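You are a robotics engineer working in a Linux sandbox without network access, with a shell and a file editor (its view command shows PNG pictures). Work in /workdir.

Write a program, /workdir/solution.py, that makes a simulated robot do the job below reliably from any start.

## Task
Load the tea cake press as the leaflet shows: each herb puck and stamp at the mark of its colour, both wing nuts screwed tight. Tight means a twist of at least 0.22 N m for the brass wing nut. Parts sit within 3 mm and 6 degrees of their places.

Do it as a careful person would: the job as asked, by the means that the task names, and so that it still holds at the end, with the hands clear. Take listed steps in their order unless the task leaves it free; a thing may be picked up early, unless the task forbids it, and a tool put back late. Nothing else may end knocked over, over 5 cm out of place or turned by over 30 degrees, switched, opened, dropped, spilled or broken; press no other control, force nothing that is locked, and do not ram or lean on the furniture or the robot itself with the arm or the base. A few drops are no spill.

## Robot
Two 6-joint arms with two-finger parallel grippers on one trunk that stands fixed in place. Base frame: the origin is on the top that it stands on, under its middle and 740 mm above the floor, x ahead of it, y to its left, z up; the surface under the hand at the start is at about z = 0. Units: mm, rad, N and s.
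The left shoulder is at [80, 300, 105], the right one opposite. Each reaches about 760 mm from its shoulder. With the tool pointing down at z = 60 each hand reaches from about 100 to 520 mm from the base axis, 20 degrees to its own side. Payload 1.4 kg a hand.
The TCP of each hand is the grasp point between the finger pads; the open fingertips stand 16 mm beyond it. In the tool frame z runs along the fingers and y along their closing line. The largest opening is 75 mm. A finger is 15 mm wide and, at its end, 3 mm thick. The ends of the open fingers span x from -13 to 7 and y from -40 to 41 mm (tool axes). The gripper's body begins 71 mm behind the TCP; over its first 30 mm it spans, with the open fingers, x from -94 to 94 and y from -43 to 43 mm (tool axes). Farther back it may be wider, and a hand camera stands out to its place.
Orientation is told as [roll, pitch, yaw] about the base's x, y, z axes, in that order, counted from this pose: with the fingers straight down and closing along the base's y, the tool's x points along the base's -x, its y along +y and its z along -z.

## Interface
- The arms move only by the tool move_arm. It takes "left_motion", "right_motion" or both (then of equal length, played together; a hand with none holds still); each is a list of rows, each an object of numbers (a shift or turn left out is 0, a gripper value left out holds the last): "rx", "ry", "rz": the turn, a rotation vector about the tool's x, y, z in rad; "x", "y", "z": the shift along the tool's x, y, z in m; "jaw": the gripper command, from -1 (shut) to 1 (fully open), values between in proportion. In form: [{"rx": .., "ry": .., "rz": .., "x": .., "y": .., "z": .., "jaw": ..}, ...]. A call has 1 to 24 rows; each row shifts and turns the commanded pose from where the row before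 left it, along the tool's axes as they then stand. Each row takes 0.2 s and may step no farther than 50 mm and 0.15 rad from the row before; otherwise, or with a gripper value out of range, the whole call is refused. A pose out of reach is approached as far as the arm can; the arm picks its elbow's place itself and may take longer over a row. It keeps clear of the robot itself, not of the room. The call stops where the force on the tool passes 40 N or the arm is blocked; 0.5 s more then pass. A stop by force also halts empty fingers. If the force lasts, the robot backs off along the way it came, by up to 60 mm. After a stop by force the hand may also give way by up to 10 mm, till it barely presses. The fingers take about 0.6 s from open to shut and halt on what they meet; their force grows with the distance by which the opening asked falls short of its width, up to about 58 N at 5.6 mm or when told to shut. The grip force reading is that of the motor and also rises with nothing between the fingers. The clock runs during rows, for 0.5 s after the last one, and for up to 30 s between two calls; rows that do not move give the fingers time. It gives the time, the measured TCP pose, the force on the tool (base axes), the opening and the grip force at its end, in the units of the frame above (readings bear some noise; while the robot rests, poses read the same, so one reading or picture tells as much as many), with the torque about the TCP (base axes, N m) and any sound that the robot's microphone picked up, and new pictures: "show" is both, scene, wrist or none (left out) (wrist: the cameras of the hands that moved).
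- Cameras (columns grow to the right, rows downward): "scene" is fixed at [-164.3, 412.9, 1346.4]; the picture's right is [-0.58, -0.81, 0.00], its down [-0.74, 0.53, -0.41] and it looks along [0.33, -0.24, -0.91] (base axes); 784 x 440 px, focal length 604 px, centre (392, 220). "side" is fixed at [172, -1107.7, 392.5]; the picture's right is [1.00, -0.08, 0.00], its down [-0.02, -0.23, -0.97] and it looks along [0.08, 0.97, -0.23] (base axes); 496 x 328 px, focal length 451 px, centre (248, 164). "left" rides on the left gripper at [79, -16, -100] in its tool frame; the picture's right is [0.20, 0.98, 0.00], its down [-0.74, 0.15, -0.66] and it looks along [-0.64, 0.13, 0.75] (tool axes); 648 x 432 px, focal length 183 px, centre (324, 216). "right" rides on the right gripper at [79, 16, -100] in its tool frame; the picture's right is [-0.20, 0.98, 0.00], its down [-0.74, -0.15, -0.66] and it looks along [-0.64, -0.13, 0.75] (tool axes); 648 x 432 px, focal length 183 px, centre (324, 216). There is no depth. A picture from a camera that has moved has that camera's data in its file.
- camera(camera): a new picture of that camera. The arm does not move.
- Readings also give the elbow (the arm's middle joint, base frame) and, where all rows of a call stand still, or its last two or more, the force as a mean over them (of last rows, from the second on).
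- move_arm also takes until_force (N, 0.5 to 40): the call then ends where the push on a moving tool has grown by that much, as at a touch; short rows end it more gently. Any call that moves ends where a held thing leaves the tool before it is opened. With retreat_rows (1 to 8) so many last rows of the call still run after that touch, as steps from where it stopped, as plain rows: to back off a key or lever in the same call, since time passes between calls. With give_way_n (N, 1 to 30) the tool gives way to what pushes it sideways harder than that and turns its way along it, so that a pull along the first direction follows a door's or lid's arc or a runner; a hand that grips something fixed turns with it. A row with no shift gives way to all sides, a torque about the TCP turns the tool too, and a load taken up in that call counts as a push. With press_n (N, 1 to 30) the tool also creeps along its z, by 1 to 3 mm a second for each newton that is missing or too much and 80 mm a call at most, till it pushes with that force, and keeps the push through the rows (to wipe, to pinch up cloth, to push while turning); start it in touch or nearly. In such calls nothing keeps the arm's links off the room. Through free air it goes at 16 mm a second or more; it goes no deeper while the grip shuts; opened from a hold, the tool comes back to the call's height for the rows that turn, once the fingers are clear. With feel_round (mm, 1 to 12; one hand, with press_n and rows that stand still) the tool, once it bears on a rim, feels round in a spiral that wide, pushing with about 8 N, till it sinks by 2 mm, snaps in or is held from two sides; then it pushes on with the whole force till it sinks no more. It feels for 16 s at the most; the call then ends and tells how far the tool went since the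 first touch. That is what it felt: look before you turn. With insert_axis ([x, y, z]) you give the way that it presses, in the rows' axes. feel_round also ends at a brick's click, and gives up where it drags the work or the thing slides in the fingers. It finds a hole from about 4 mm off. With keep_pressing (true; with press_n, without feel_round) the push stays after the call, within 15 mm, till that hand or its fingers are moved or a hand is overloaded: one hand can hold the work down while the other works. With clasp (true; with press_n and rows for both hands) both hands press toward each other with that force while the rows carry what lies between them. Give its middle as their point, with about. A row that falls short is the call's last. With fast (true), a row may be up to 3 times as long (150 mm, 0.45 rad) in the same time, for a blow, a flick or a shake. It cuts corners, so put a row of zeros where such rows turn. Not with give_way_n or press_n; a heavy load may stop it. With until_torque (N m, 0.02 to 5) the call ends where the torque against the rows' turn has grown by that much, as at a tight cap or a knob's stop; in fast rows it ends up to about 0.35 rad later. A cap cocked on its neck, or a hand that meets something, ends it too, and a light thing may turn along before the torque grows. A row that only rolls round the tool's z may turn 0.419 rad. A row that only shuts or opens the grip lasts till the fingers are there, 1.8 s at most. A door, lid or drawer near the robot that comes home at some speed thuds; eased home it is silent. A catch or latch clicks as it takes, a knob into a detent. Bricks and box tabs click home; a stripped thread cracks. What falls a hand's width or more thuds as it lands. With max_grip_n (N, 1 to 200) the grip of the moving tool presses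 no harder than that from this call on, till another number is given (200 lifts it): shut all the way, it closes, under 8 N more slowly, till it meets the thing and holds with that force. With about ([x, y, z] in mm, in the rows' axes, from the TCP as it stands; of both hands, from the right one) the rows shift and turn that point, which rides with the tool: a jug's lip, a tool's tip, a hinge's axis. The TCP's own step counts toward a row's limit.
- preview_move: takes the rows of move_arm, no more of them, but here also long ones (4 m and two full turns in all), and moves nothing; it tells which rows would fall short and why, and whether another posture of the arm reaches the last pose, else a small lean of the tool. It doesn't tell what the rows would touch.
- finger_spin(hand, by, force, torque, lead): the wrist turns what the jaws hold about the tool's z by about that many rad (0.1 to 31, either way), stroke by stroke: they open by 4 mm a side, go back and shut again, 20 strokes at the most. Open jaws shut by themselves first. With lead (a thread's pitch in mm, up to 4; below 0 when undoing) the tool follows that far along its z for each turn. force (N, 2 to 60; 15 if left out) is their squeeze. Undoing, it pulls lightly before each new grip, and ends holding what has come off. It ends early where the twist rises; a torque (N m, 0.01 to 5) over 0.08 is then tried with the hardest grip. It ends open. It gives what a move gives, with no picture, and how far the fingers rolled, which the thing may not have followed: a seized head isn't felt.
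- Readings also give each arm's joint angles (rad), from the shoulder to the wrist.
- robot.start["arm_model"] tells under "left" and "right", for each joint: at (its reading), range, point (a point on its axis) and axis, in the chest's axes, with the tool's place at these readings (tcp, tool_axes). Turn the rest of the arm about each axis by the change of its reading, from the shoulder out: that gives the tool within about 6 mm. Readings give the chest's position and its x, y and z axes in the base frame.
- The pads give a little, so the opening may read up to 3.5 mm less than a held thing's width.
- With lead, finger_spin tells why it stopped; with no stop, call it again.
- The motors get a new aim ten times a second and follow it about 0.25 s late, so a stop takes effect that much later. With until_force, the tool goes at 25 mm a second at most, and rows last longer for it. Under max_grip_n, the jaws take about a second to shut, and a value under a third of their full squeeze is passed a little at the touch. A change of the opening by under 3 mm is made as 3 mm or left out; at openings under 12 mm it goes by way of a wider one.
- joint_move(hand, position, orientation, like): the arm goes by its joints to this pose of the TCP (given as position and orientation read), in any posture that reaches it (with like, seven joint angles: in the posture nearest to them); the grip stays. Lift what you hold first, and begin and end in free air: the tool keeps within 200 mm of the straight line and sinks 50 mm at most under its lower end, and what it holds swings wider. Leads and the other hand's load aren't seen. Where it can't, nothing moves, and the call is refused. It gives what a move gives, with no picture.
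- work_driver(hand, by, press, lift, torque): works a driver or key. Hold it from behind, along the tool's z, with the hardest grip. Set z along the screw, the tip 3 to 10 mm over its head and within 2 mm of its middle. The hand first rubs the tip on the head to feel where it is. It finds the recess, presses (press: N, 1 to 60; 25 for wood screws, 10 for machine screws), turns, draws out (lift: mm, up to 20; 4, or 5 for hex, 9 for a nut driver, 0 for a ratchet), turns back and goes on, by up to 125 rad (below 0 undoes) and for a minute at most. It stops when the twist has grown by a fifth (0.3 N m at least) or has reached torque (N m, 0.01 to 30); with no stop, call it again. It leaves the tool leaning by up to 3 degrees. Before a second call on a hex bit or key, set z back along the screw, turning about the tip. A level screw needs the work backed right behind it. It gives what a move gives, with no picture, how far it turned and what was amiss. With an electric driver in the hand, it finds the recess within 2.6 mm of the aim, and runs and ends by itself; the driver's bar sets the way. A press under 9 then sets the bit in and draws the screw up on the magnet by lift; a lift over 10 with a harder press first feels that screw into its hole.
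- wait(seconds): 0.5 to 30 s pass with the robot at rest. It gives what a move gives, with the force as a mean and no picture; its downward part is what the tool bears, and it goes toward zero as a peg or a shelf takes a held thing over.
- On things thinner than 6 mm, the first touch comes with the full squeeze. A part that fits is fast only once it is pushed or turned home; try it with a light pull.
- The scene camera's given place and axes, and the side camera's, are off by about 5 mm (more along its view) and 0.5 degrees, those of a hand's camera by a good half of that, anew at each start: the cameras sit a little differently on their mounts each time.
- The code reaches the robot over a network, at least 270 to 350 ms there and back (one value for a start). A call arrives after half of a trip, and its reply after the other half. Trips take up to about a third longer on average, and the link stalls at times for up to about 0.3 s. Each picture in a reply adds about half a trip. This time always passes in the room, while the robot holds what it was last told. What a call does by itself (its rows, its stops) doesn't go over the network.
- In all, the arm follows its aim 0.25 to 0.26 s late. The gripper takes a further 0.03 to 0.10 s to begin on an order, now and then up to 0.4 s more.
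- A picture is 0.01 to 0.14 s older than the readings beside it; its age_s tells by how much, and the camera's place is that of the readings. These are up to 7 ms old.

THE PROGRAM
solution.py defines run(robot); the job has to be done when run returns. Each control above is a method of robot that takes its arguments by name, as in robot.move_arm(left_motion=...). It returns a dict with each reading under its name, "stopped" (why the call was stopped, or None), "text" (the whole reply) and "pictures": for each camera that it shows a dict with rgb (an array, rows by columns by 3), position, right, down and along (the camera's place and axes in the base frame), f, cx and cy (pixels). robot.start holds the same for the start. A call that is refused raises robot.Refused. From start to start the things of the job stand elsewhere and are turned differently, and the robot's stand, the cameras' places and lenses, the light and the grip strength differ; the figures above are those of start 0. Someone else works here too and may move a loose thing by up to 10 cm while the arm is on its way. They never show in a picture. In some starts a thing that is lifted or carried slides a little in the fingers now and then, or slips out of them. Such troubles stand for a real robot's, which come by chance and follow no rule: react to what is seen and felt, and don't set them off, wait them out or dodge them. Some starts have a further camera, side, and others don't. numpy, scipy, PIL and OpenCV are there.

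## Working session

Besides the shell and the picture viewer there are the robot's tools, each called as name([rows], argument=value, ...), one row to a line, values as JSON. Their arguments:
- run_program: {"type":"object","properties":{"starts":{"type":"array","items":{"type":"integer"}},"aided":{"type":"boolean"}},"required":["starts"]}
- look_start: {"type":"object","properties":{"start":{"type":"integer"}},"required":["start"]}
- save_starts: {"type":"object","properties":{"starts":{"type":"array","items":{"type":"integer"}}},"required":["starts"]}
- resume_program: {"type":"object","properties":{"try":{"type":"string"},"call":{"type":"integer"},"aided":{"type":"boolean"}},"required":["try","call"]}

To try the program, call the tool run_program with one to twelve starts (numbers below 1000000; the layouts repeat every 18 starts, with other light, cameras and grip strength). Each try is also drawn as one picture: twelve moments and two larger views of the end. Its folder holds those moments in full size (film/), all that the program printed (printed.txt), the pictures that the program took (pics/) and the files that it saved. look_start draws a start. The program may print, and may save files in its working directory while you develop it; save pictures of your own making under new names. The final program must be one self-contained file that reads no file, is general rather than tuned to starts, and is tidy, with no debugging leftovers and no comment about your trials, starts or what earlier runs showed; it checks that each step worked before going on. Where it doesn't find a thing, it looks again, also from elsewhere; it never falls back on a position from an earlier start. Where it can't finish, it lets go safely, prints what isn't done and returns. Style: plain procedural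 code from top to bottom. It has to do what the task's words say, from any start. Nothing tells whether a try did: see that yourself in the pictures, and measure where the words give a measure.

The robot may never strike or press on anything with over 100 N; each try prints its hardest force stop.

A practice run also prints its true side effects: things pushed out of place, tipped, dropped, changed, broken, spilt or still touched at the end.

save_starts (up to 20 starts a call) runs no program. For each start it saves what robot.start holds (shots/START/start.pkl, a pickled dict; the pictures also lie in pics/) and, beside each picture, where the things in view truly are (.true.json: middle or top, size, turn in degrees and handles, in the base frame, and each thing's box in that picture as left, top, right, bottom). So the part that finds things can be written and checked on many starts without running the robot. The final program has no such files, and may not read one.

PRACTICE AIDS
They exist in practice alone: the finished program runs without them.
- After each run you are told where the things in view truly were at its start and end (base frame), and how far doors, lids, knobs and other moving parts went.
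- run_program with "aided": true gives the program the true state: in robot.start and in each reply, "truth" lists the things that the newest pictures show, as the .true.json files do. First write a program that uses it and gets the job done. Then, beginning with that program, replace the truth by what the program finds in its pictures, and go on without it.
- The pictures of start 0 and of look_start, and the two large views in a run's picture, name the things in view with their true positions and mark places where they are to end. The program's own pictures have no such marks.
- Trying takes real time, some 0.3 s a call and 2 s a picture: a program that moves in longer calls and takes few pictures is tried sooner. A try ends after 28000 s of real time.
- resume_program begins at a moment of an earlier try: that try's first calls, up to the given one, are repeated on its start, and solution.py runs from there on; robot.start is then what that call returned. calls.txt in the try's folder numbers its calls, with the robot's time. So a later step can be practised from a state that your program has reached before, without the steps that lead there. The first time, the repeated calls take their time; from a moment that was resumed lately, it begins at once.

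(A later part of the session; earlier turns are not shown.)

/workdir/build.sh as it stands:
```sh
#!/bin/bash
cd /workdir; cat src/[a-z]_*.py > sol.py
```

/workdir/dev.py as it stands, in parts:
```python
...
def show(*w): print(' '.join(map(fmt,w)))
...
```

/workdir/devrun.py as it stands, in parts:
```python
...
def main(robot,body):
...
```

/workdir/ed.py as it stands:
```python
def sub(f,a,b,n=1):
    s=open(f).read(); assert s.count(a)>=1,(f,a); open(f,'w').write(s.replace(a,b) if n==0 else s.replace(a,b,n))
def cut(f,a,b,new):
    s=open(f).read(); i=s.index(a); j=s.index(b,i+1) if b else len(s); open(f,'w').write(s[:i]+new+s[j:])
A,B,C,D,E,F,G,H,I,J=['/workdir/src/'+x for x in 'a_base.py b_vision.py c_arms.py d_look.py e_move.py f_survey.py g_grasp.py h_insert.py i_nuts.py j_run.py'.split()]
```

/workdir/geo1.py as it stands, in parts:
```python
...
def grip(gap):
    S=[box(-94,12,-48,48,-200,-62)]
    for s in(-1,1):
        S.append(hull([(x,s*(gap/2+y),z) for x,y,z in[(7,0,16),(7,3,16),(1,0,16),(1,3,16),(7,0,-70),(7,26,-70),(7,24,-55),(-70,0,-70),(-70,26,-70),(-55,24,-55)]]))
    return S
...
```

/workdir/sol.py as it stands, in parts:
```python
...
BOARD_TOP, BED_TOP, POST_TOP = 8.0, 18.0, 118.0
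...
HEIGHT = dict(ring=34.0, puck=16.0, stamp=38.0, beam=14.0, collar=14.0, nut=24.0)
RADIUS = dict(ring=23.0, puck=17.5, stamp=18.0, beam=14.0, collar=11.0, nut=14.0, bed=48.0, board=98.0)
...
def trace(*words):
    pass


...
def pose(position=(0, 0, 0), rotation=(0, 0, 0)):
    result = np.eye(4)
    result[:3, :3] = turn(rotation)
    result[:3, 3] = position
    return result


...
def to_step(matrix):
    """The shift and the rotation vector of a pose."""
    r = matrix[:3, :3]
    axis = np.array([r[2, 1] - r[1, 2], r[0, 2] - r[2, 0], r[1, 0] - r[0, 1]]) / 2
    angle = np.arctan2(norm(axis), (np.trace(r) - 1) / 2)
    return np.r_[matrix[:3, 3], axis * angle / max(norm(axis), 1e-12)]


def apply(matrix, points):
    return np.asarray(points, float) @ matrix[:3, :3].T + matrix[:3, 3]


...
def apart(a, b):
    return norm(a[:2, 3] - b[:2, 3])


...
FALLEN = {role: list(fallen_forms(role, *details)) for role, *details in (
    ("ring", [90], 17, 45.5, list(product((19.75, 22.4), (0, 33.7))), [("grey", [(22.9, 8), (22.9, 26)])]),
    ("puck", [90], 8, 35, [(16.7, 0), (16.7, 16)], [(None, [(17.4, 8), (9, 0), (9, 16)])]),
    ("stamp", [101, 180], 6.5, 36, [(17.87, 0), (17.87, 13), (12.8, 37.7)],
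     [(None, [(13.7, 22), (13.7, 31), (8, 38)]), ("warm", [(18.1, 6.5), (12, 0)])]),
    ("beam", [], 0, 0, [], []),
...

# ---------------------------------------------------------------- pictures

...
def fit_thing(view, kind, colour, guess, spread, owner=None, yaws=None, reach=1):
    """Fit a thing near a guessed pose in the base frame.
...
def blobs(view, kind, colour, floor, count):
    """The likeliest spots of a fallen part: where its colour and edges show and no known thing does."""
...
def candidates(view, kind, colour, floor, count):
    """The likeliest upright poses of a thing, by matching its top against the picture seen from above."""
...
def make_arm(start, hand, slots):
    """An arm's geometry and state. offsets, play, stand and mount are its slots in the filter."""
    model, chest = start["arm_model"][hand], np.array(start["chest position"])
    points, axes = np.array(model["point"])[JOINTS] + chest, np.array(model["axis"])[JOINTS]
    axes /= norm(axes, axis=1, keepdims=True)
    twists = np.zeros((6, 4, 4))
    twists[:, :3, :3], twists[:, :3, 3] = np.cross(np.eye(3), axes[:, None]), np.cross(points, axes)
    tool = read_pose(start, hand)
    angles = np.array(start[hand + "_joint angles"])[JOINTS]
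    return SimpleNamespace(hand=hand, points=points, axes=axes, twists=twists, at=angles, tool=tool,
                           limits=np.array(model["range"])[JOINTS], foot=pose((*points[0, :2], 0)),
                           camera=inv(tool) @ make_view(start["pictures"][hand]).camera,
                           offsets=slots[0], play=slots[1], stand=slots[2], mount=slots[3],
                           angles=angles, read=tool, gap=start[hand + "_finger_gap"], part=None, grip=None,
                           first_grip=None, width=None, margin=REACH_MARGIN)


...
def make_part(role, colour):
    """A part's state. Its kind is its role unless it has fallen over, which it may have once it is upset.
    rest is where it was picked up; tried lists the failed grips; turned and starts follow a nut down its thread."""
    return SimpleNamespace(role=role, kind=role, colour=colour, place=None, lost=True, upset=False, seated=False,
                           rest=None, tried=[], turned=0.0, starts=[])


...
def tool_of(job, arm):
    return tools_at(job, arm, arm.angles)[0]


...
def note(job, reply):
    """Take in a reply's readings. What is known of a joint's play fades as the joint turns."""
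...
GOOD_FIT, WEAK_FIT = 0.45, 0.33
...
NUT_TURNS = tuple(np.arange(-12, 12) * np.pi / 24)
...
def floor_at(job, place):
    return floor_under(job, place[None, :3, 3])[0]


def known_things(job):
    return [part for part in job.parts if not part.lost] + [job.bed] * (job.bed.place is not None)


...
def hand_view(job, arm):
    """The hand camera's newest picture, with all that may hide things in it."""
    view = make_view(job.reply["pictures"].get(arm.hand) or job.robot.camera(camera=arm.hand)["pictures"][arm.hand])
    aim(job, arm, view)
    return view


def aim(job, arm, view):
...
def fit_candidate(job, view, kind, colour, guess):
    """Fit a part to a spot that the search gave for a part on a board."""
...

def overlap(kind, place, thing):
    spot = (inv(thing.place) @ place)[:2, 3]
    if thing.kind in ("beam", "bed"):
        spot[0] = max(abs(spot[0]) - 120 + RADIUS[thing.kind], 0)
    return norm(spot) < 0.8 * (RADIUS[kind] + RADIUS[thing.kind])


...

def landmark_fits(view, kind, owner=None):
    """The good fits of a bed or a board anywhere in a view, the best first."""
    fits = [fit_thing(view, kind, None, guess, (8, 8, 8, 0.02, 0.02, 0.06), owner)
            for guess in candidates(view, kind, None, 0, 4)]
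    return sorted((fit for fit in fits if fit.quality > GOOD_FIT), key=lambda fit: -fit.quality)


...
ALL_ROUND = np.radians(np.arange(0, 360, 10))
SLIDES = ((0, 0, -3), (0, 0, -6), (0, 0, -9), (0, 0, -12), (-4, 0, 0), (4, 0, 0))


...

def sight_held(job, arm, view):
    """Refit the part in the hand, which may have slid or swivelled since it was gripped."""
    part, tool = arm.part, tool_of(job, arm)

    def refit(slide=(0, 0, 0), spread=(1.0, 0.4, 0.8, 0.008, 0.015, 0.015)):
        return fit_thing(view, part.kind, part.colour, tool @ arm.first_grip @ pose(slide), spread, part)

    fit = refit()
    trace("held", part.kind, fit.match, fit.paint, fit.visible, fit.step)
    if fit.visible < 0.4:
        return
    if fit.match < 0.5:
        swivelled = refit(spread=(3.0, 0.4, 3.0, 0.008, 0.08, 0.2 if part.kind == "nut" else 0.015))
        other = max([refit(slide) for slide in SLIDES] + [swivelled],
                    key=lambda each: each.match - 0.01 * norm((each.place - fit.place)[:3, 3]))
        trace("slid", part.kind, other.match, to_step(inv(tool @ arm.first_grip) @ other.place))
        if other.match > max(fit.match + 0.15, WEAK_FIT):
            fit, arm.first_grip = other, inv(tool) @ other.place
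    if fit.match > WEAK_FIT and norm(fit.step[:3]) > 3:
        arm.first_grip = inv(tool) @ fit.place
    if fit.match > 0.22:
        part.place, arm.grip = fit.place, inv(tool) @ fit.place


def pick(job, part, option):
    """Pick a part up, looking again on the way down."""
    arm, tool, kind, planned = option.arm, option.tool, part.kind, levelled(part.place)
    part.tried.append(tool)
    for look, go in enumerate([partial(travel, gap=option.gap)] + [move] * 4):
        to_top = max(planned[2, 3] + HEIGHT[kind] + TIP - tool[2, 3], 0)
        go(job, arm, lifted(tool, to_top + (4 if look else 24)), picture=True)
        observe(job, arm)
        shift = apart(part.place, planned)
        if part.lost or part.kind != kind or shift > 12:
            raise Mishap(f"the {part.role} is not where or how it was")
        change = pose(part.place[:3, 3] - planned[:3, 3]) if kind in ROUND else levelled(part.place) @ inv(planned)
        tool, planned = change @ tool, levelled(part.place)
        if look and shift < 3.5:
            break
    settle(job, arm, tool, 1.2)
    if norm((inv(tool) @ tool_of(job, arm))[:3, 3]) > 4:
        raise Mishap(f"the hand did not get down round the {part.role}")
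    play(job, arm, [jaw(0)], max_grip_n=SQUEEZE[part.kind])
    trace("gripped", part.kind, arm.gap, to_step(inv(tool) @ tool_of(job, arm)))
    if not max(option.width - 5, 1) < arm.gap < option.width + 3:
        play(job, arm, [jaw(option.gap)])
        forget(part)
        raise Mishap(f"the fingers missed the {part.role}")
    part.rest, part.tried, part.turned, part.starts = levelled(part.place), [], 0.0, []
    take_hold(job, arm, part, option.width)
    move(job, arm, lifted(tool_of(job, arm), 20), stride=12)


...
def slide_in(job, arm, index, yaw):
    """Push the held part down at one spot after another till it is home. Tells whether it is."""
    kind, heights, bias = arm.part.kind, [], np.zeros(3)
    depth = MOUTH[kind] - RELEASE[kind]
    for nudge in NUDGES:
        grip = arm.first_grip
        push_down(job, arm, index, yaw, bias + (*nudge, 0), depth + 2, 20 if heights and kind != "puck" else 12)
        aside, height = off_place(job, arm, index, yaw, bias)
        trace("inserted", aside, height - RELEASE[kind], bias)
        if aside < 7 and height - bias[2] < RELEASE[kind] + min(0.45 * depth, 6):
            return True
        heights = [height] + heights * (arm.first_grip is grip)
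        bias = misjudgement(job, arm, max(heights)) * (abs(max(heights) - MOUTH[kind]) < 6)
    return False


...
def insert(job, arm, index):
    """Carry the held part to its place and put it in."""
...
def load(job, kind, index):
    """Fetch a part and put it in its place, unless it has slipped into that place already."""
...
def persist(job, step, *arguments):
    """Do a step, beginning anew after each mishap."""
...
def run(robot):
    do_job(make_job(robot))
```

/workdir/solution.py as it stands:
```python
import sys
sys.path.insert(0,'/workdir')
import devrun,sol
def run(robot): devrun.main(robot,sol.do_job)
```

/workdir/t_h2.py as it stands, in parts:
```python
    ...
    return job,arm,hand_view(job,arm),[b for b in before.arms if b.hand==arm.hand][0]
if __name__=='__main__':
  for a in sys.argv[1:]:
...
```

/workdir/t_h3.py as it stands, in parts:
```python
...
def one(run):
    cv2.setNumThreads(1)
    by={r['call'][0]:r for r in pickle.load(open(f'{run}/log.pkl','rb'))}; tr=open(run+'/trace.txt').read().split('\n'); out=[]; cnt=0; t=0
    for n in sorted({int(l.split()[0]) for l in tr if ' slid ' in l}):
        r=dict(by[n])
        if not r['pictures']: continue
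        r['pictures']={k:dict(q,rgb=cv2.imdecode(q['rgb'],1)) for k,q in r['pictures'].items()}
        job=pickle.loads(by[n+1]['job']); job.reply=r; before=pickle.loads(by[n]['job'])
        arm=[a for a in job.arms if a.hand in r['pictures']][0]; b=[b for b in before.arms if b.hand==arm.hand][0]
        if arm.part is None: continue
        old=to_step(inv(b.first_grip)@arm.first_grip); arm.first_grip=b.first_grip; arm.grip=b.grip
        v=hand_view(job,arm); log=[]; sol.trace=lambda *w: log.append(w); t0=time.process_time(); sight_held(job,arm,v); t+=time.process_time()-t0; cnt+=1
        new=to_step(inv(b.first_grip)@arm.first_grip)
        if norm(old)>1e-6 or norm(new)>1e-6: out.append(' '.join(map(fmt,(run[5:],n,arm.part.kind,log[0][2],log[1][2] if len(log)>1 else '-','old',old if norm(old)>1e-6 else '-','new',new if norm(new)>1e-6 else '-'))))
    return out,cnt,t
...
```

View /workdir/v/a.png

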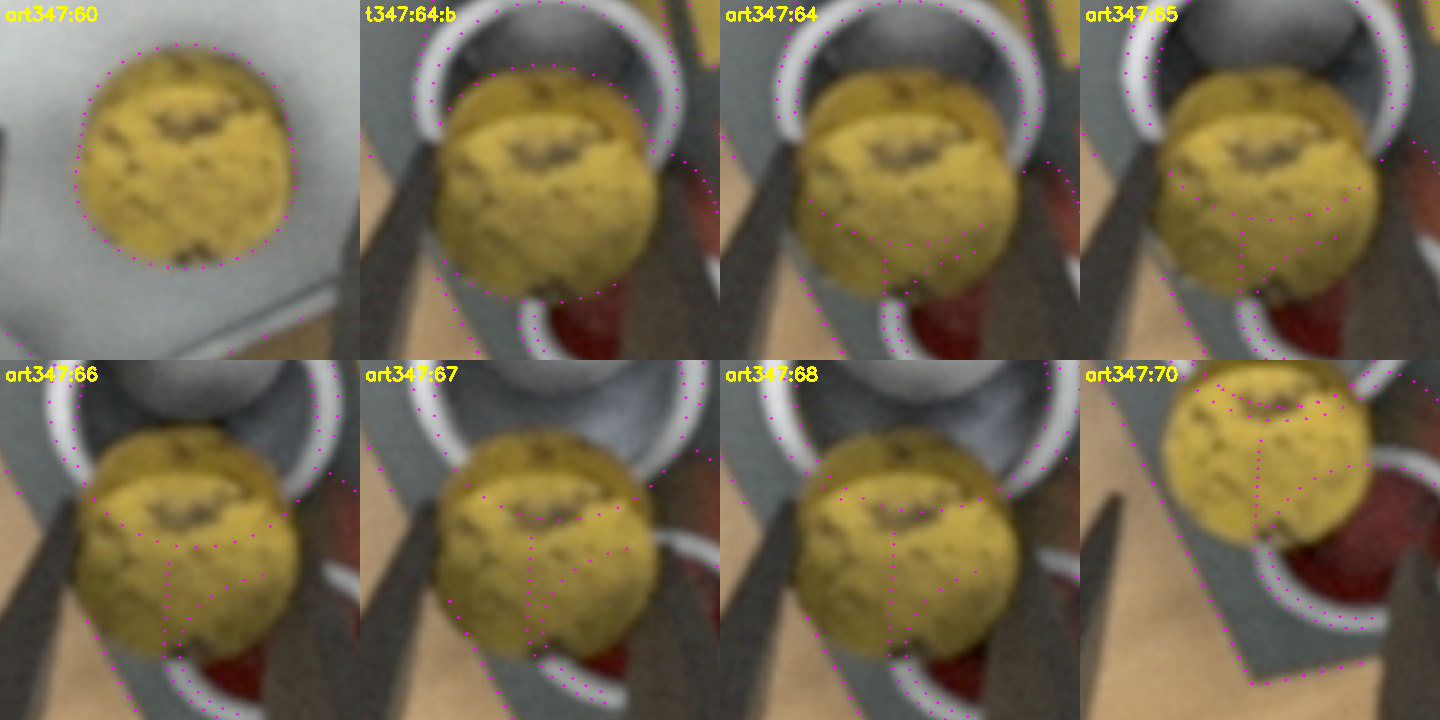

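```bash
cd /workdir && grep -n "first_grip" src/*.py; cat > t_h4.py <<'E'
"""episodes of held pictures, replayed with a believed grip that is higher than the true one by d"""
import sys,pickle,cv2,sol,glob,time,collections,importlib,copy
from sol import *
from dev import *
from multiprocessing import Pool
import variants
V=sys.argv[2].split(','); DS=[float(x) for x in sys.argv[3].split(',')]
def one(run):
    cv2.setNumThreads(1)
    by={r['call'][0]:r for r in pickle.load(open(f'{run}/log.pkl','rb'))}; tr=open(run+'/trace.txt').read().split('\n'); eps=[]; cur=None
    for l in tr:
        w=l.split()
        if len(w)<2: continue
        if w[1]=='gripped': cur=dict(kind=w[2],calls=[],grip=int(w[0]))
        elif w[1]=='held' and cur is not None and by[int(w[0])]['pictures']: cur['calls'].append(int(w[0]))
        elif w[1]=='inserted' and cur is not None:
            cur['h']=float(w[3]); eps.append(cur); cur=None
    out=[]
    for e in eps:
        frames=[]
        for n in e['calls']:
            r=dict(by[n]); r['pictures']={k:dict(q,rgb=cv2.imdecode(q['rgb'],1)) for k,q in r['pictures'].items()}
            job=pickle.loads(by[n+1]['job']); job.reply=r
            arm=[a for a in job.arms if a.hand in r['pictures']][0]
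            if arm.part is None: arm.part=pickle.loads(by[n]['job']).arms[job.arms.index(arm)].part; arm.part=min((p for p in job.parts if p.role==arm.part.role and p.place is not None),key=lambda p:apart(p.place,tool_of(job,arm))); arm.part.lost=False; arm.part.seated=False; job.seated={k:p for k,p in job.seated.items() if p is not arm.part}
            frames.append((job,arm,hand_view(job,arm),arm.grip.copy()))
        if len(frames)<3: continue
        g0=[a for a in pickle.loads(by[e['calls'][0]]['job']).arms if a.hand==arm.hand][0].first_grip
        moved=to_step(inv(g0)@frames[-2][3])
        for v in V:
            for d in DS:
                st=dict(first_grip=g0@pose((0,0,d))); st['grip']=st['likely_grip']=st['first_grip']; errs=[]
                for job,arm,view,true in frames:
                    arm.__dict__.update(st); aim(job,arm,view); getattr(variants,v)(job,arm,view); st={k:getattr(arm,k) for k in st}
                    errs.append(to_step(inv(g0)@arm.grip))
                out.append((v,d,e['kind'],run[5:],e['calls'][0],errs[-2],errs[-1],moved,e['h']))
    return out
if __name__=='__main__':
    with Pool(2) as p: R=sum(p.map(one,sorted(glob.glob(sys.argv[1])),1),[])
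    pickle.dump(R,open('v/h4.pkl','wb'))
    for v in V:
        for d in DS:
            line=[]
            for k in HEIGHT:
                rows=[r for r in R if r[:3]==(v,d,k) and norm(r[7][:3])<3]
                if rows: line.append(f"{k} {sum(norm(r[5][:2])>2.2 or abs(r[5][2])>3 for r in rows)}/{len(rows)}")
            print(v,d,' '.join(line))
    for r in R:
        if r[1]==0 and (norm(r[7][:3])>=3 or norm(r[5][:2])>2.2 or abs(r[5][2])>3): show(*r[:6],'orig',r[7][:3],r[8])
E
cat > variants.py <<'E'
from sol import *
TIGHT_S=(1.0, 0.4, 0.8, 0.008, 0.015, 0.015)
def old(job,arm,view):
    part, tool = arm.part, tool_of(job, arm)
    fit = fit_thing(view, part.kind, part.colour, tool @ arm.first_grip, TIGHT_S, part)
    if fit.match < 0.5 and fit.visible > 0.4:
        spread = (3.0, 0.4, 3.0, 0.008, 0.08, 0.2 if part.kind == "nut" else 0.015)
        slid = fit_thing(view, part.kind, part.colour, tool @ arm.first_grip, spread, part)
        if slid.match > max(fit.match + 0.15, 0.35):
            fit, arm.first_grip = slid, inv(tool) @ slid.place
    if fit.match > 0.22 and fit.visible > 0.4:
        part.place, arm.grip = fit.place, inv(tool) @ fit.place
def make(limit=0.5,margin=0.08,pen=(0.03,0.03,0.008),drops=(0,3,6,9,12),least=0.33):
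    def f(job,arm,view):
        part, tool = arm.part, tool_of(job, arm)
        def refit(grip,spread=TIGHT_S):
            fit=fit_thing(view, part.kind, part.colour, tool @ grip, spread, part)
            fit.rating=fit.match-np.abs((inv(tool@arm.first_grip)@fit.place)[:3,3])@pen
            return fit
        fit=refit(arm.likely_grip)
        if fit.visible<0.4: return
        if fit.match<limit:
            starts=[arm.first_grip@pose((0,0,-d)) for d in drops]+[arm.first_grip@pose((x,0,0)) for x in (-4,4) if part.kind=='nut']
            other=max([refit(g) for g in starts]+[refit(arm.first_grip,(3.0, 0.4, 3.0, 0.008, 0.08, 0.2 if part.kind == "nut" else 0.015))],key=lambda e:e.rating)
            if other.rating>fit.rating+margin and other.match>least: fit,arm.likely_grip=other,inv(tool)@other.place
        if fit.match>0.22: part.place, arm.grip = fit.place, inv(tool) @ fit.place
    return f
a=make()
E
OMP_NUM_THREADS=1 timeout 570 python t_h4.py 'runs/046_start34[0-7]' old,a 0,4,9
```

```text
src/c_arms.py:33:                           first_grip=None, width=None, margin=REACH_MARGIN)
src/g_grasp.py:102:    arm.first_grip, arm.width = arm.grip, width
src/g_grasp.py:110:        return fit_thing(view, part.kind, part.colour, tool @ arm.first_grip @ pose(slide), spread, part)
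src/g_grasp.py:120:        trace("slid", part.kind, other.match, to_step(inv(tool @ arm.first_grip) @ other.place))
src/g_grasp.py:122:            fit, arm.first_grip = other, inv(tool) @ other.place
src/g_grasp.py:124:        arm.first_grip = inv(tool) @ fit.place
src/h_insert.py:89:        grip = arm.first_grip
src/h_insert.py:95:        heights = [height] + heights * (arm.first_grip is grip)
src/h_insert.py:105:        if arm.first_grip is not grip:
src/h_insert.py:108:            grip, bias = arm.first_grip, misjudgement(job, arm, top)
old 0.0 ring 0/24 puck 0/21 stamp 1/21 beam 0/7 collar 0/14 nut 0/14
old 4.0 ring 0/24 puck 0/21 stamp 2/21 beam 0/7 collar 2/14 nut 2/14
old 9.0 ring 2/24 puck 4/21 stamp 3/21 beam 3/7 collar 4/14 nut 1/14
a 0.0 ring 0/24 puck 0/21 stamp 1/21 beam 0/7 collar 0/14 nut 0/14
a 4.0 ring 0/24 puck 0/21 stamp 2/21 beam 0/7 collar 2/14 nut 2/14
a 9.0 ring 2/24 puck 0/21 stamp 1/21 beam 2/7 collar 2/14 nut 0/14
old 0.00 puck 046_start343 63 [1.3 0.4 -4.1 | -0.1 -0.2 0.0] orig [1.0 0.4 -3.6] -1.58
a 0.00 puck 046_start343 63 [1.0 0.4 -3.6 | -0.1 0.0 0.0] orig [1.0 0.4 -3.6] -1.58
old 0.00 stamp 046_start343 86 [2.5 -0.0 0.2 | 0.1 -1.1 -0.2] orig [2.5 -0.0 0.2] -0.96
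a 0.00 stamp 046_start343 86 [2.5 -0.0 0.2 | 0.1 -1.1 -0.2] orig [2.5 -0.0 0.2] -0.96
old 0.00 puck 046_start347 64 [-7.6 -0.6 -5.5 | 0.1 1.7 0.1] orig [-22.1 -2.0 -7.9] -0.73
a 0.00 puck 046_start347 64 [2.1 0.3 -2.5 | -0.1 0.5 -0.2] orig [-22.1 -2.0 -7.9] -0.73
```

```bash
cd /workdir && cat > t_h5.py <<'E'
import pickle,sys
from dev import *
from sol import *
for r in pickle.load(open('v/h4.pkl','rb')):
    if r[0]==sys.argv[1] and norm(r[7][:3])<3 and (norm(r[5][:2])>2.2 or abs(r[5][2])>3): show(*r[1:6],'orig',r[7][:3],r[8])
E
python t_h5.py a; for k in ring puck stamp beam collar nut; do cat runs/046_*/trace.txt | awk -v k=$k '$2=="held" && $3==k && $6>0.4 {print $4}' | sort -n | awk -v k=$k '{a[NR]=$1} END{print k,NR,a[1],a[int(NR*.05)+1],a[int(NR*.25)],a[int(NR/2)],a[int(NR*.9)]}'; done
```

```text
4.00 stamp 046_start341 103 [1.0 -0.2 -4.1 | 0.7 2.5 0.0] orig [0.1 0.1 -1.0] 0.51
9.00 collar 046_start341 162 [-0.0 0.0 9.0 | 0.0 0.0 0.0] orig [-0.4 0.0 0.4] 1.05
0.00 stamp 046_start343 86 [2.5 -0.0 0.2 | 0.1 -1.1 -0.2] orig [2.5 -0.0 0.2] -0.96
4.00 stamp 046_start343 86 [2.1 -0.4 3.2 | 0.5 -1.6 -0.1] orig [2.5 -0.0 0.2] -0.96
9.00 stamp 046_start343 86 [2.4 -0.2 1.9 | 0.5 -1.8 -0.1] orig [2.5 -0.0 0.2] -0.96
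9.00 collar 046_start343 141 [0.0 0.0 9.0 | 0.0 0.0 0.0] orig [0.0 0.1 0.8] -0.12
4.00 collar 046_start343 153 [-0.8 -0.2 3.1 | -0.0 -0.6 -0.0] orig [-0.0 0.2 1.0] 24.82
4.00 nut 046_start343 298 [-3.2 -0.3 1.5 | -0.3 1.0 -0.6] orig [-2.0 0.0 0.2] -0.97
9.00 beam 046_start344 130 [0.8 -1.1 4.3 | -0.1 -2.5 -0.6] orig [0.4 -0.5 1.2] 1.58
9.00 beam 046_start345 135 [-0.1 -0.8 4.3 | 0.4 -1.6 -0.5] orig [-0.5 -0.3 0.6] 1.15
4.00 nut 046_start345 308 [-2.4 -0.2 1.2 | -0.2 0.3 -0.1] orig [-1.0 -0.0 0.0] -1.07
9.00 ring 046_start346 42 [0.0 0.0 9.0 | 0.0 0.0 0.0] orig [0.2 0.0 -0.1] 0.44
4.00 collar 046_start346 179 [-0.5 -0.1 3.2 | -0.0 -0.3 0.0] orig [0.3 0.1 1.1] -0.73
9.00 ring 046_start347 15 [0.0 0.0 9.0 | 0.0 0.0 0.0] orig [1.0 0.1 -0.6] 0.51
ring 135 0.27 0.31 0.51 0.60 0.76
puck 98 0.17 0.31 0.53 0.58 0.72
stamp 108 0.29 0.42 0.57 0.62 0.69
beam 51 0.30 0.33 0.39 0.68 0.77
collar 81 0.26 0.28 0.33 0.41 0.60
nut 184 0.22 0.37 0.43 0.48 0.56
```

```bash
cd /workdir && cat > t_slips.py <<'E'
import sys,pickle,glob
from sol import *
from dev import *
for run in sorted(glob.glob('runs/0[2-9]*')):
    try: tr=open(run+'/trace.txt').read().split('\n')
    except: continue
    ns=[(int(l.split()[0]),l) for l in tr if 'slipped out' in l]
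    if not ns: continue
    by={r['call'][0]:r for r in pickle.load(open(run+'/log.pkl','rb'))}
    for n,l in ns:
        try:
            job=pickle.loads(by[n]['job']); arm=[a for a in job.arms if a.part is not None][0]
        except Exception as e: continue
        g=max([int(x.split()[0]) for x in tr if ' gripped ' in x and int(x.split()[0])<=n] or [n])
        p=np.array(by[n][arm.hand+'_position']); b=apply(inv(job.bed.place),p)
        nxt=[x for x in tr if ' candidate ' in x and n<int(x.split()[0]) and x.endswith('True True')][:1]
        show(run[5:],n,arm.part.kind,'calls',n-g,'dt',by[n]['clock']-by[g]['clock'] if g in by else 0,'z',p[2],'bed',np.round(b[:2]),'from pick',round(norm(p[:2]-arm.part.rest[:2,3])),(nxt[0].split('candidate')[1][:28] if nxt else ''))
E
python t_slips.py
```

```text
Traceback (most recent call last):
  File "/workdir/t_slips.py", line 17, in <module>
    show(run[5:],n,arm.part.kind,'calls',n-g,'dt',by[n]['clock']-by[g]['clock'] if g in by else 0,'z',p[2],'bed',np.round(b[:2]),'from pick',round(norm(p[:2]-arm.part.rest[:2,3])),(nxt[0].split('candidate')[1][:28] if nxt else ''))
                                                                                                                                                              ^^^^^^^^^^^^^
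AttributeError: 'types.SimpleNamespace' object has no attribute 'rest'
```

```bash
cd /workdir && sed -i "s/round(norm(p\[:2\]-arm.part.rest\[:2,3\]))/round(norm(p[:2]-np.array(by[g][arm.hand+'_position'])[:2])) if g in by else -1/" t_slips.py && python t_slips.py
```

```text
022_start36 137 beam calls 2 dt 3.50 z 148.60 bed [-318.0 10.0] from pick 1 
025_start65 129 stamp calls 2 dt 3.90 z 152.70 bed [-102.0 118.0] from pick 39 
025_start65 156 beam calls 2 dt 2.70 z 112.40 bed [-141.0 -256.0] from pick 3 
027_start101 14 ring calls 4 dt 10.80 z 71.30 bed [-52.0 3.0] from pick 298 
027_start101 386 nut calls 2 dt 5.10 z 151.70 bed [-81.0 226.0] from pick 178 
033_start142 102 stamp calls 3 dt 8.40 z 173.40 bed [-244.0 253.0] from pick 7 
033_start142 125 stamp calls 1 dt 1.70 z 62.60 bed [-327.0 262.0] from pick 1 
034_start204 260 nut calls 3 dt 4.50 z 175.00 bed [126.0 99.0] from pick 26  nut None 0.69 1.00 1.00 [17
034_start205 101 stamp calls 2 dt 3.60 z 140.10 bed [-65.0 -383.0] from pick 17  collar None 0.94 1.00 1.00 
034_start211 117 stamp calls 1 dt 1.80 z 74.30 bed [-184.0 160.0] from pick 0  stamp green 0.74 0.82 1.00 
034_start211 130 stamp calls 3 dt 3.20 z 154.60 bed [-185.0 154.0] from pick 3  stamp green 0.72 0.79 1.00 
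036_start213 27 ring calls 2 dt 3.60 z 105.50 bed [90.0 142.0] from pick 127  ring tilted by 90 degrees N
036_start213 51 ring tilted by 90 degrees calls 6 dt 8.10 z 149.90 bed [55.0 215.0] from pick 21  ring None 0.34 1.00 0.53 [1
036_start219 339 nut calls 2 dt 2.20 z 48.10 bed [-157.0 -130.0] from pick 1  nut None 0.68 1.00 1.00 [12
036_start219 351 nut calls 2 dt 7.10 z 170.00 bed [-44.0 -90.0] from pick 117  nut None 0.51 1.00 1.00 [28
039_start302 133 beam calls 3 dt 3.30 z 128.10 bed [310.0 -132.0] from pick 1  beam None 0.79 1.00 1.00 [3
039_start304 14 ring calls 4 dt 16.20 z 69.00 bed [-51.0 -1.0] from pick 233 
039_start306 41 ring calls 2 dt 2.80 z 145.80 bed [-213.0 -103.0] from pick 2  ring None 0.61 1.00 1.00 [2
039_start308 46 ring calls 1 dt 1.70 z 60.50 bed [180.0 -159.0] from pick 2  ring None 0.62 1.00 1.00 [2
039_start309 34 ring calls 2 dt 3.80 z 107.30 bed [-21.0 89.0] from pick 64  ring None 0.71 1.00 1.00 [2
039_start309 149 beam calls 2 dt 3.10 z 168.40 bed [68.0 210.0] from pick 5  beam None 0.75 1.00 1.00 [3
039_start309 318 nut calls 2 dt 5.10 z 48.40 bed [-46.0 -129.0] from pick 143  nut None 0.74 1.00 1.00 [21
039_start310 92 stamp calls 2 dt 3.10 z 174.60 bed [-302.0 -68.0] from pick 5  stamp red 0.77 0.80 1.00 [3
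039_start310 203 nut calls 2 dt 3.00 z 157.20 bed [-250.0 2.0] from pick 3  nut tilted by 90 degrees No
039_start311 143 stamp calls 3 dt 4.10 z 150.00 bed [-117.0 139.0] from pick 49  stamp green 0.80 0.91 1.00 
040_start312 104 stamp calls 2 dt 7.40 z 101.30 bed [-50.0 -6.0] from pick 315 
040_start315 28 ring calls 3 dt 3.60 z 107.10 bed [41.0 -299.0] from pick 34  ring None 0.52 1.00 1.00 [2
040_start315 179 collar calls 3 dt 4.90 z 180.60 bed [-16.0 167.0] from pick 122  collar tilted by 90 degrees
040_start317 101 stamp calls 3 dt 4.40 z 151.40 bed [-116.0 214.0] from pick 31  stamp red 0.78 0.83 1.00 [2
040_start319 151 collar calls 3 dt 10.20 z 170.90 bed [-182.0 125.0] from pick 136  collar None 0.84 1.00 1.00 
040_start323 275 nut calls 4 dt 6.80 z 105.40 bed [204.0 -344.0] from pick 32  nut tilted by 90 degrees No
041_start153 157 stamp calls 3 dt 4.60 z 154.20 bed [-50.0 98.0] from pick 107  stamp tilted by 101 degrees
041_start312 133 stamp calls 3 dt 8.40 z 107.80 bed [50.0 271.0] from pick 16  stamp yellow 0.81 0.75 1.00
041_start312 161 stamp calls 2 dt 3.90 z 133.60 bed [62.0 145.0] from pick 17  stamp green 0.52 0.60 1.00 
042_start312 140 beam calls 2 dt 3.60 z 164.20 bed [-149.0 -281.0] from pick 2  beam None 0.65 1.00 1.00 [3
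042_start312 195 nut calls 1 dt 1.50 z 47.70 bed [55.0 156.0] from pick 1  nut None 0.64 0.81 1.00 [26
046_start343 273 nut calls 2 dt 3.20 z 129.20 bed [118.0 191.0] from pick 2  nut tilted by 90 degrees No
046_start351 40 ring calls 3 dt 3.10 z 68.70 bed [79.0 -405.0] from pick 1  ring None 0.67 1.00 1.00 [2
046_start351 50 ring calls 3 dt 2.50 z 69.60 bed [75.0 -404.0] from pick 1  ring None 0.67 1.00 1.00 [2
```

```bash
cd /workdir && cat x_drop.py; python - <<'E'
from ed import *
cut(G,'def sight_held','def pick(','''def sight_held(job, arm, view):
    """Refit the part in the hand, which may have slid or swivelled since it was gripped.
    A fit counts less the farther it lies from how the part was gripped."""
    part, tool = arm.part, tool_of(job, arm)

    def refit(grip, spread=(1.0, 0.4, 0.8, 0.008, 0.015, 0.015)):
        fit = fit_thing(view, part.kind, part.colour, tool @ grip, spread, part)
        fit.rating = fit.match - np.abs((inv(tool @ arm.first_grip) @ fit.place)[:3, 3]) @ (0.03, 0.03, 0.008)
        return fit

    fit = refit(arm.slid_grip)
    trace("held", part.kind, fit.match, fit.paint, fit.visible, fit.step)
    if fit.visible < 0.4:
        return
    if fit.match < 0.5:
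        slides = [(0, 0, -drop) for drop in range(0, 13, 3)] + [(-4, 0, 0), (4, 0, 0)] * (part.kind == "nut")
        swivelled = refit(arm.first_grip, (3.0, 0.4, 3.0, 0.008, 0.08, 0.2 if part.kind == "nut" else 0.015))
        other = max([refit(arm.first_grip @ pose(slide)) for slide in slides] + [swivelled], key=lambda fit: fit.rating)
        trace("slid", part.kind, other.match, to_step(inv(tool @ arm.first_grip) @ other.place), other.rating - fit.rating)
        if other.rating > fit.rating + 0.08 and other.match > WEAK_FIT:
            fit, arm.slid_grip = other, inv(tool) @ other.place
    if fit.match > 0.22:
        part.place, arm.grip = fit.place, inv(tool) @ fit.place


''')
sub(G,'SLIDES = ((0, 0, -3), (0, 0, -6), (0, 0, -9), (0, 0, -12), (-4, 0, 0), (4, 0, 0))\n','')
sub(G,'arm.first_grip, arm.width = arm.grip, width','arm.first_grip, arm.slid_grip, arm.width = arm.grip, arm.grip, width')
sub(C,'first_grip=None, width','first_grip=None, slid_grip=None, width')
sub(H,'arm.first_grip','arm.slid_grip',0)
cut(D,'def overlap','def landmark_fits','''def perched_fits(job, view, kind, colour):
    """Fits of a part that has come to rest, perhaps askew, on the bed or on the rings or the beam in the press."""
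    tops = {round(part.place[2, 3]) + HEIGHT[part.kind] for part in job.seated.values() if part.kind in ("ring", "beam")}
    fits = [fit_thing(view, kind, colour, guess, (3, 3, 3, 0.12, 0.12, 0.1), yaws=NUT_TURNS if kind == "nut" else None)
            for floor in tops | {BED_TOP + 3} for guess in candidates(view, kind, colour, floor, 4)
            if floor_at(job, guess) == BED_TOP]
    return [fit for fit in fits if fit.visible > 0.55]


def overlap(kind, place, thing):
    spot = (inv(thing.place) @ place)[:3, 3]
    if thing.kind in ("beam", "bed"):
        spot[0] = max(abs(spot[0]) - 120 + RADIUS[thing.kind], 0)
    level = 5 - HEIGHT[kind] < spot[2] < 0.7 * HEIGHT.get(thing.kind, BED_TOP)
    return level and norm(spot[:2]) < 0.8 * (RADIUS[kind] + RADIUS[thing.kind])


def discover(job, view, least_quality=GOOD_FIT):
    """Search a view for the parts whose places are not known. Only an upset part can be on the press."""
    wanted, fits = [part for part in job.parts if part.lost], []
    for role, colour in dict.fromkeys((part.role, part.colour) for part in wanted):
        count = 3 if colour or role == "beam" else 8
        guesses = [(role, guess) for guess in candidates(view, role, colour, BOARD_TOP, count)]
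        if any(part.upset and (part.role, part.colour) == (role, colour) for part in wanted):
            guesses += [(kind, guess) for kind in FALLEN[role] for guess in blobs(view, kind, colour, BOARD_TOP, 3)]
            fits += [(fit, role, role, colour) for fit in perched_fits(job, view, role, colour)]
        fits += [(fit_candidate(job, view, kind, colour, guess), role, kind, colour) for kind, guess in guesses]
    for fit, role, kind, colour in sorted(fits, key=lambda entry: -entry[0].quality - 0.08 * (entry[2] == entry[1])):
        part = next((part for part in wanted if (part.role, part.colour) == (role, colour) and part.lost
                     and (part.upset or floor_at(job, fit.place) < BED_TOP)), None)
        free = not any(overlap(kind, fit.place, thing) for thing in known_things(job))
        if fit.quality > 0.2:
            trace("candidate", kind, colour, fit.quality, fit.paint, fit.visible, fit.place[:3, 3], free, part is not None)
        if part is not None and free and fit.quality > least_quality:
            part.kind, part.place, part.lost = kind, fit.place, False


''')
E
./build.sh; cat > t_fp.py <<'E'
"""false finds on the press: a spare upset part of each kind is searched for in logged pictures of the press"""
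import sys,pickle,cv2,sol,glob,time
from sol import *
from dev import *
from multiprocessing import Pool
def one(run):
    cv2.setNumThreads(1)
    by={r['call'][0]:r for r in pickle.load(open(f'{run}/log.pkl','rb'))}; tr=open(run+'/trace.txt').read().split('\n'); out=[]
    ns=sorted({int(l.split()[0]) for l in tr if ' sits ' in l and int(l.split()[0]) in by}); ns=[n for n in ns if by[n]['pictures'] and all(a.part is None for a in pickle.loads(by[n+1]['job']).arms)]
    nn=[int(l.split()[0]) for l in tr if l.split()[1:2]==['nut']][3:15:8]
    for n in ns+nn:
        r=dict(by[n]); r['pictures']={k:dict(q,rgb=cv2.imdecode(q['rgb'],1)) for k,q in r['pictures'].items()}
        job=pickle.loads(by[n+1]['job']); job.reply=r
        arm=[a for a in job.arms if a.hand in r['pictures']][0]; v=hand_view(job,arm)
        nxt=[p for p in job.parts if not p.seated][:1]
        if not nxt: continue
        role=nxt[0].role; col=nxt[0].colour
        p=make_part(role,col); p.upset=True; p.place=job.bed.place; job.parts.append(p); log=[]; sol.trace=lambda *w: log.append(w)
        t=time.process_time(); discover(job,v,0.2); t=time.process_time()-t
        f=[w for w in log if w[0]=='candidate' and w[7] and w[8]]
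        out.append((run[5:],n,role,t,f[0][1:7] if f else None,apply(inv(job.bed.place),p.place[:3,3])))
    return out
with Pool(2) as p: R=sum(p.map(one,sorted(glob.glob(sys.argv[1])),1),[])
for r in R:
    if r[4] and r[4][2]>0.27: show(*r[:3],*r[4][:5],r[5])
print(len(R),np.mean([r[3] for r in R]))
E
OMP_NUM_THREADS=1 timeout 560 python t_fp.py 'runs/046_*'
```

```text
from sol import *
import sol
def truth(job,role,p):
    return [(t['name'],t['centre'],t['tilt']) for t in job.reply['truth'] if role in t['name'] and norm(np.array(t['centre'][:2])-p[:2])<70]
def lay(job,part,form):
    """put the part down in a fallen attitude (development only)"""
    arm=nearest_arm(job,part.place); rng=job.rng
    if part.role=='nut':
        kind=FALLEN['nut'][0]; GRIP_WIDTH['nut'],w=47.5,GRIP_WIDTH['nut']; TIP_HEIGHT['nut'],th=11,TIP_HEIGHT['nut']; yaws=(np.pi/2,-np.pi/2)
    else: yaws=ALL_ROUND
    try:
        O=[SimpleNamespace(arm=arm,tool=t,gap=GRIP_WIDTH[part.kind]+16,way=(p,y),cost=drawbacks(job,arm,t[None],part,16,25)[0]-8*abs(p)) for p in(-.36,-.24,0,.24,.36,.5,.62) for y in yaws for t in [levelled(part.place)@upright(0,0,0,y)@grasp(part.kind,p)]]
        o=first_allowed(job,sorted(O,key=lambda o:o.cost)); pick(job,part,o)
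        s=-1 if o.way[0]>=0 else 1
        spot=free_spots(job,part,[arm])[0]; best=None
        for lean,h in((1.0,32),(0.85,22),(.7,12)):
            T=np.array([upright(*spot[:2,3],spot[2,3]+h+dict(ring=28,puck=20,stamp=30,collar=14,nut=22)[part.role],y)@pose(rotation=(0,s*lean,0))@FINGERS_DOWN@pose((0,0,-PAD)) for y in ALL_ROUND])
            c=drawbacks(job,arm,T,part,12,25)+rng.uniform(0,1.5,len(T))
            if c.min()<8: best=T[c.argmin()]; break
        if best is None: best=T[c.argmin()]
        travel(job,arm,best); let_go(job,arm,20); play(job,arm,[{},{}]); move(job,arm,lifted(tool_of(job,arm),40))
        part.place=spot; forget(part)
    finally:
        if part.role=='nut': GRIP_WIDTH['nut'],TIP_HEIGHT['nut']=w,th
def right(job,part):
    for k in range(6):
        search(job,[part]); print(' ',part.kind,part.place[:3,3].round(),truth(job,part.role,part.place[:3,3]))
        if part.kind==part.role: return
        stand_up(job,part)
def body(job):
    survey(job); job.rng=np.random.default_rng(int(abs(job.bed.place[0,3])))
    for k in ROLES:
        P=[q for q in job.parts if q.role==k]
        search(job,P); part=[q for q in P if not q.lost][0]
        while any(q.lost for q in P): search(job,[q for q in P if q.lost])
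        sol.trace('STEP lay',k); print(k)
        try: persist(job,lay,part,0); sol.trace('STEP right',k); persist(job,right,part)
        except Stuck as e: print('stuck',e); clear_hands(job)
ROLES=('collar','nut','stamp','puck','ring')
046_start340 169 collar collar tilted by 90 degrees None 0.46 0.94 1.00 [-0.0 0.0 0.0]
046_start342 53 puck puck tilted by 90 degrees yellow 0.29 0.55 0.94 [-8.6 -41.2 16.9]
046_start343 65 puck puck tilted by 90 degrees yellow 0.54 0.77 0.97 [9.0 -39.9 17.2]
046_start343 67 puck puck tilted by 90 degrees green 0.54 0.80 0.95 [55.8 -38.3 16.6]
046_start343 76 puck puck tilted by 90 degrees green 0.46 0.70 0.96 [61.6 -39.8 17.2]
046_start344 22 ring ring tilted by 90 degrees None 0.44 0.90 1.00 [-226.0 -85.5 -0.5]
046_start344 121 beam beam None 0.39 1.00 0.92 [158.2 -276.5 9.4]
046_start345 17 ring ring tilted by 90 degrees None 0.38 0.93 1.00 [41.8 103.7 7.8]
046_start345 30 ring ring tilted by 90 degrees None 0.35 0.95 1.00 [52.6 104.1 8.1]
046_start346 184 nut nut tilted by 90 degrees None 0.32 0.92 1.00 [8.0 -46.0 19.8]
046_start347 68 puck puck tilted by 90 degrees yellow 0.60 0.77 0.90 [7.1 -35.9 16.5]
046_start347 70 puck puck yellow 0.69 0.98 0.69 [6.6 -35.8 18.6]
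046_start347 71 puck puck yellow 0.44 0.97 0.71 [2.3 -41.4 18.4]
046_start347 72 puck puck yellow 0.62 1.00 0.73 [0.0 0.0 0.0]
046_start347 73 puck puck yellow 0.48 0.96 0.64 [2.6 -41.2 18.2]
046_start347 74 puck puck yellow 0.62 0.98 0.73 [0.0 0.0 0.0]
046_start348 72 puck puck tilted by 90 degrees yellow 0.48 0.76 0.99 [6.6 -41.1 18.4]
046_start348 85 puck puck tilted by 90 degrees green 0.28 0.54 0.95 [50.8 -40.1 17.4]
046_start348 87 stamp nut None 0.28 1.00 1.00 [0.0 -0.0 0.0]
046_start349 76 puck puck tilted by 90 degrees green 0.50 0.94 0.93 [47.0 -36.0 15.3]
046_start350 251 nut nut tilted by 90 degrees None 0.34 0.99 1.00 [-17.2 -49.1 19.3]
046_start351 84 puck puck tilted by 90 degrees yellow 0.55 0.86 0.95 [8.1 -36.0 16.0]
046_start351 86 puck puck tilted by 90 degrees green 0.58 0.84 1.00 [56.5 -35.9 18.6]
046_start351 101 puck puck tilted by 90 degrees green 0.38 0.66 1.00 [51.9 -35.8 17.1]
229 2.0808438825807856
```

```bash
cd /workdir && python - <<'E'
from ed import *
cut(D,'def discover(','def landmark_fits','''def may_be_at(job, part, place):
    """Only an upset part can be on the press, and what shows its colour on the bed's marks is one of these."""
    if floor_at(job, place) < BED_TOP:
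        return True
    on_marks = (np.abs((inv(job.bed.place) @ place)[:3, 3] - (0, -38, BED_TOP)) < (85, 15, 10)).all()
    return part.upset and not (on_marks and part.role in ("puck", "stamp", "nut"))


def discover(job, view, least_quality=GOOD_FIT):
    """Search a view for the parts whose places are not known."""
    wanted, fits = [part for part in job.parts if part.lost], []
    for role, colour in dict.fromkeys((part.role, part.colour) for part in wanted):
        count = 3 if colour or role == "beam" else 8
        guesses = [(role, guess) for guess in candidates(view, role, colour, BOARD_TOP, count)]
        if any(part.upset and (part.role, part.colour) == (role, colour) for part in wanted):
            guesses += [(kind, guess) for kind in FALLEN[role] for guess in blobs(view, kind, colour, BOARD_TOP, 3)]
            fits += [(fit, role, role, colour) for fit in perched_fits(job, view, role, colour)]
        fits += [(fit_candidate(job, view, kind, colour, guess), role, kind, colour) for kind, guess in guesses]
    for fit, role, kind, colour in sorted(fits, key=lambda entry: -entry[0].quality - 0.08 * (entry[2] == entry[1])):
        part = next((part for part in wanted if (part.role, part.colour) == (role, colour) and part.lost
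                     and may_be_at(job, part, fit.place)), None)
        free = not any(overlap(kind, fit.place, thing) for thing in known_things(job))
        if fit.quality > 0.2:
            trace("candidate", kind, colour, fit.quality, fit.paint, fit.visible, fit.place[:3, 3], free, part is not None)
        if part is not None and free and fit.quality > least_quality:
            part.kind, part.place, part.lost = kind, fit.place, False


''')
sub(D,'''    return level and norm(spot[:2]) < 0.8 * (RADIUS[kind] + RADIUS[thing.kind])
''','''    return level and norm(spot[:2]) < 0.8 * (RADIUS[kind] + RADIUS[thing.kind])
''')
E
./build.sh; cat > x_load.py <<'E'
import sys
sys.path.insert(0,'/workdir')
import devrun,sol,dev
from sol import *
def body(job):
    note(job,job.reply)
    for a in job.arms: a.slid_grip=a.first_grip
    w=open('/workdir/resume.txt').read().split()
    for kind,index in zip(w[2::2],w[3::2]):
        try: persist(job,load,kind,int(index)); print('loaded',kind,index)
        except Stuck as e: print('stuck',e); break
def run(robot): devrun.main(robot,body)
E
cp x_load.py solution.py; echo "046_start347 72 puck 1" > resume.txt
```

```text
(no output)
```

resume_program(try="046_start347", call=72)

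```text
start 347: the program ran to its end; ended at 211 s after 15 calls; force stops 0; side effects: none; picture: runs/047_start347/film.png
truly, at the start (base frame, mm): press bed middle [234.0, 87.0, 59.0], turned 159.0 degrees; mould ring middle [281.0, 481.0, 25.0], turned -105.0 degrees; hawthorn puck middle [324.0, 324.0, 16.0], turned 78.0 degrees; red stamp middle [309.0, -235.0, 27.0], turned 26.0 degrees; mould ring middle [259.0, 401.0, 25.0], turned -105.0 degrees; chrysanthemum puck middle [342.0, 469.0, 16.0], turned 85.0 degrees; yellow stamp middle [346.0, -286.0, 27.0], turned -83.0 degrees; mould ring middle [237.0, 321.0, 25.0], turned -105.0 degrees; mint puck middle [327.0, 382.0, 16.0], turned -105.0 degrees; green stamp middle [303.0, -134.0, 27.0], turned -57.0 degrees; press beam middle [387.0, 366.0, 15.0], turned -105.0 degrees; black collar middle [215.0, -196.0, 15.0], turned 96.0 degrees; black collar middle [362.0, -232.0, 15.0], turned -86.0 degrees; brass wing nut middle [236.0, -106.0, 20.0], turned -5.0 degrees; brass wing nut middle [284.0, -292.0, 20.0], turned 15.0 degrees; mould board middle [317.0, 385.0, 6.0], turned -105.0 degrees
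truly, at the end (base frame, mm): press bed middle [234.0, 87.0, 59.0], turned 159.0 degrees; mould ring middle [184.0, 107.0, 35.0], turned -169.0 degrees; hawthorn puck middle [285.0, 68.0, 32.0], turned 92.0 degrees; red stamp middle [309.0, -235.0, 27.0], turned 26.0 degrees; mould ring middle [285.0, 68.0, 35.0], turned 85.0 degrees; chrysanthemum puck middle [234.0, 88.0, 32.0], turned 1.0 degrees; yellow stamp middle [346.0, -286.0, 27.0], turned -83.0 degrees; mould ring middle [234.0, 87.0, 35.0], turned 85.0 degrees; mint puck middle [327.0, 382.0, 16.0], turned -105.0 degrees; green stamp middle [303.0, -134.0, 27.0], turned -57.0 degrees; press beam middle [387.0, 366.0, 15.0], turned -105.0 degrees; black collar middle [215.0, -196.0, 15.0], turned 96.0 degrees; black collar middle [362.0, -232.0, 15.0], turned -86.0 degrees; brass wing nut middle [236.0, -106.0, 20.0], turned -5.0 degrees; brass wing nut middle [284.0, -292.0, 20.0], turned 15.0 degrees; stamp board middle [286.0, -213.0, 6.0], turned -83.0 degrees
loaded puck 1
calls 87 pics 12 real 37 s cpu 5 clock 210.4
```

```bash
cd /workdir && grep -v landmark runs/047_start347/trace.txt | cut -c1-150 | head -70
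```

```text
73 > move_arm left 17  [242.3 98.2 173.7] F [-0.9 0.7 0.3] Mz 0.00 gap 75.00 0.00 
73 sits puck 0.08 77
74 > move_arm left 17  [240.0 97.8 171.7] F [2.0 -0.4 0.9] Mz -0.02 gap 75.00 0.00 
74 sits puck 0.09 78
75 > move_arm left 11  [212.1 99.6 173.9] F [0.7 -1.3 -0.1] Mz 0.03 gap 75.00 0.10 
75 candidate puck tilted by 90 degrees yellow 0.57 0.94 0.98 [242.0 121.5 16.9] True False
75 candidate puck yellow 0.46 0.97 0.69 [251.2 68.8 51.5] True True
75 plans 1.16
76 > move_arm left 5  [254.4 80.0 112.6] F [0.2 -1.5 0.1] Mz -0.02 gap 54.20 0.10 
76 part puck yellow 0.65 0.97 0.71 [0.5 -0.7 -0.7 | 0.3 0.0 1.1]
76 form {'puck tilted by 90 degrees': np.float64(0.21)}
77 > move_arm left 2  [256.3 78.6 90.7] F [0.0 -0.2 -0.6] Mz -0.03 gap 54.20 0.00 
77 part puck yellow 0.65 0.96 0.71 [0.2 0.0 -0.1 | 0.4 -0.3 0.7]
77 form {'puck tilted by 90 degrees': np.float64(0.22)}
78 > move_arm left 1  [256.9 79.6 79.3] F [0.4 -1.4 3.1] Mz 0.00 gap 54.10 0.00 
79 > move_arm left 1 {'max_grip_n': 6} [257.3 80.5 78.9] F [-2.3 2.8 1.4] Mz 0.05 gap 32.40 7.50 
79 gripped puck 32.40 [0.5 1.4 -0.3 | -0.4 0.4 -0.2]
80 > move_arm left 2  [257.7 80.2 96.7] F [-0.4 -0.4 -1.4] Mz -0.02 gap 32.40 7.80 
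81 > move_arm left 5  [241.3 96.1 96.0] F [0.9 -1.2 1.0] Mz 0.02 gap 32.20 6.50 
81 held puck 0.48 0.93 0.58 [0.2 0.1 -0.3 | -0.0 0.2 -0.1]
81 slid puck 0.51 [0.7 0.2 -1.2 | -0.0 0.1 -0.1] 0.01
81 sits ring 0.84 0.42 [-0.3 0.1 -1.0 | -0.1 0.1 -0.0]
81 ERR [0.2 1.0 43.0 | -0.1 0.0 0.5]
82 > move_arm left 2  [239.7 95.4 85.1] F [0.9 0.5 1.0] Mz 0.03 gap 32.20 7.00 
82 held puck 0.59 0.86 0.58 [0.0 0.2 -0.2 | -0.0 0.1 -0.0]
82 sits ring 0.82 0.38 [-0.3 -0.0 -0.9 | -0.2 0.1 0.0]
82 ERR [-0.7 -0.8 32.7 | -0.1 -0.1 -0.0]
83 > move_arm left 2  [240.2 95.5 84.6] F [-1.0 0.3 0.7] Mz -0.01 gap 32.20 6.60 
83 held puck 0.69 0.87 0.58 [0.1 0.1 -0.4 | -0.0 0.1 -0.1]
83 sits ring 0.80 0.38 [-0.3 0.0 -0.8 | -0.1 0.0 0.0]
83 ERR [-0.3 -0.8 31.8 | -0.1 0.1 -0.2]
84 > move_arm left 2  [240.6 95.4 84.6] F [-0.7 1.3 0.0] Mz -0.02 gap 32.20 7.10 
84 held puck 0.59 0.89 0.58 [0.1 0.1 -0.5 | -0.0 0.1 -0.1]
84 sits ring 0.81 0.39 [-0.3 0.0 -0.6 | -0.1 0.0 0.0]
84 ERR [0.1 -0.7 31.7 | -0.1 0.1 -0.2]
85 > move_arm left 3 {'until_force': 12} [241.1 96.2 72.3] F [1.0 -0.9 3.2] Mz 0.01 gap 32.20 7.10 
85 held puck 0.17 0.96 0.24 [-0.3 -0.1 -0.3 | 0.0 -0.0 -0.0]
85 sits ring 0.45 0.29 [-0.5 -0.1 -1.4 | -0.4 0.1 0.0]
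85 ERR [-0.7 0.0 19.5 | 0.0 -0.1 -0.3]
85 inserted 0.68 -1.00 [0.0 0.0 0.0]
86 > move_arm left 1  [241.3 96.5 72.2] F [-0.7 1.6 1.7] Mz -0.02 gap 42.20 0.20 
87 > move_arm left 3  [242.4 96.3 101.9] F [-0.5 0.5 -1.8] Mz 0.00 gap 42.20 0.10 
87 sits puck 0.98 74
```

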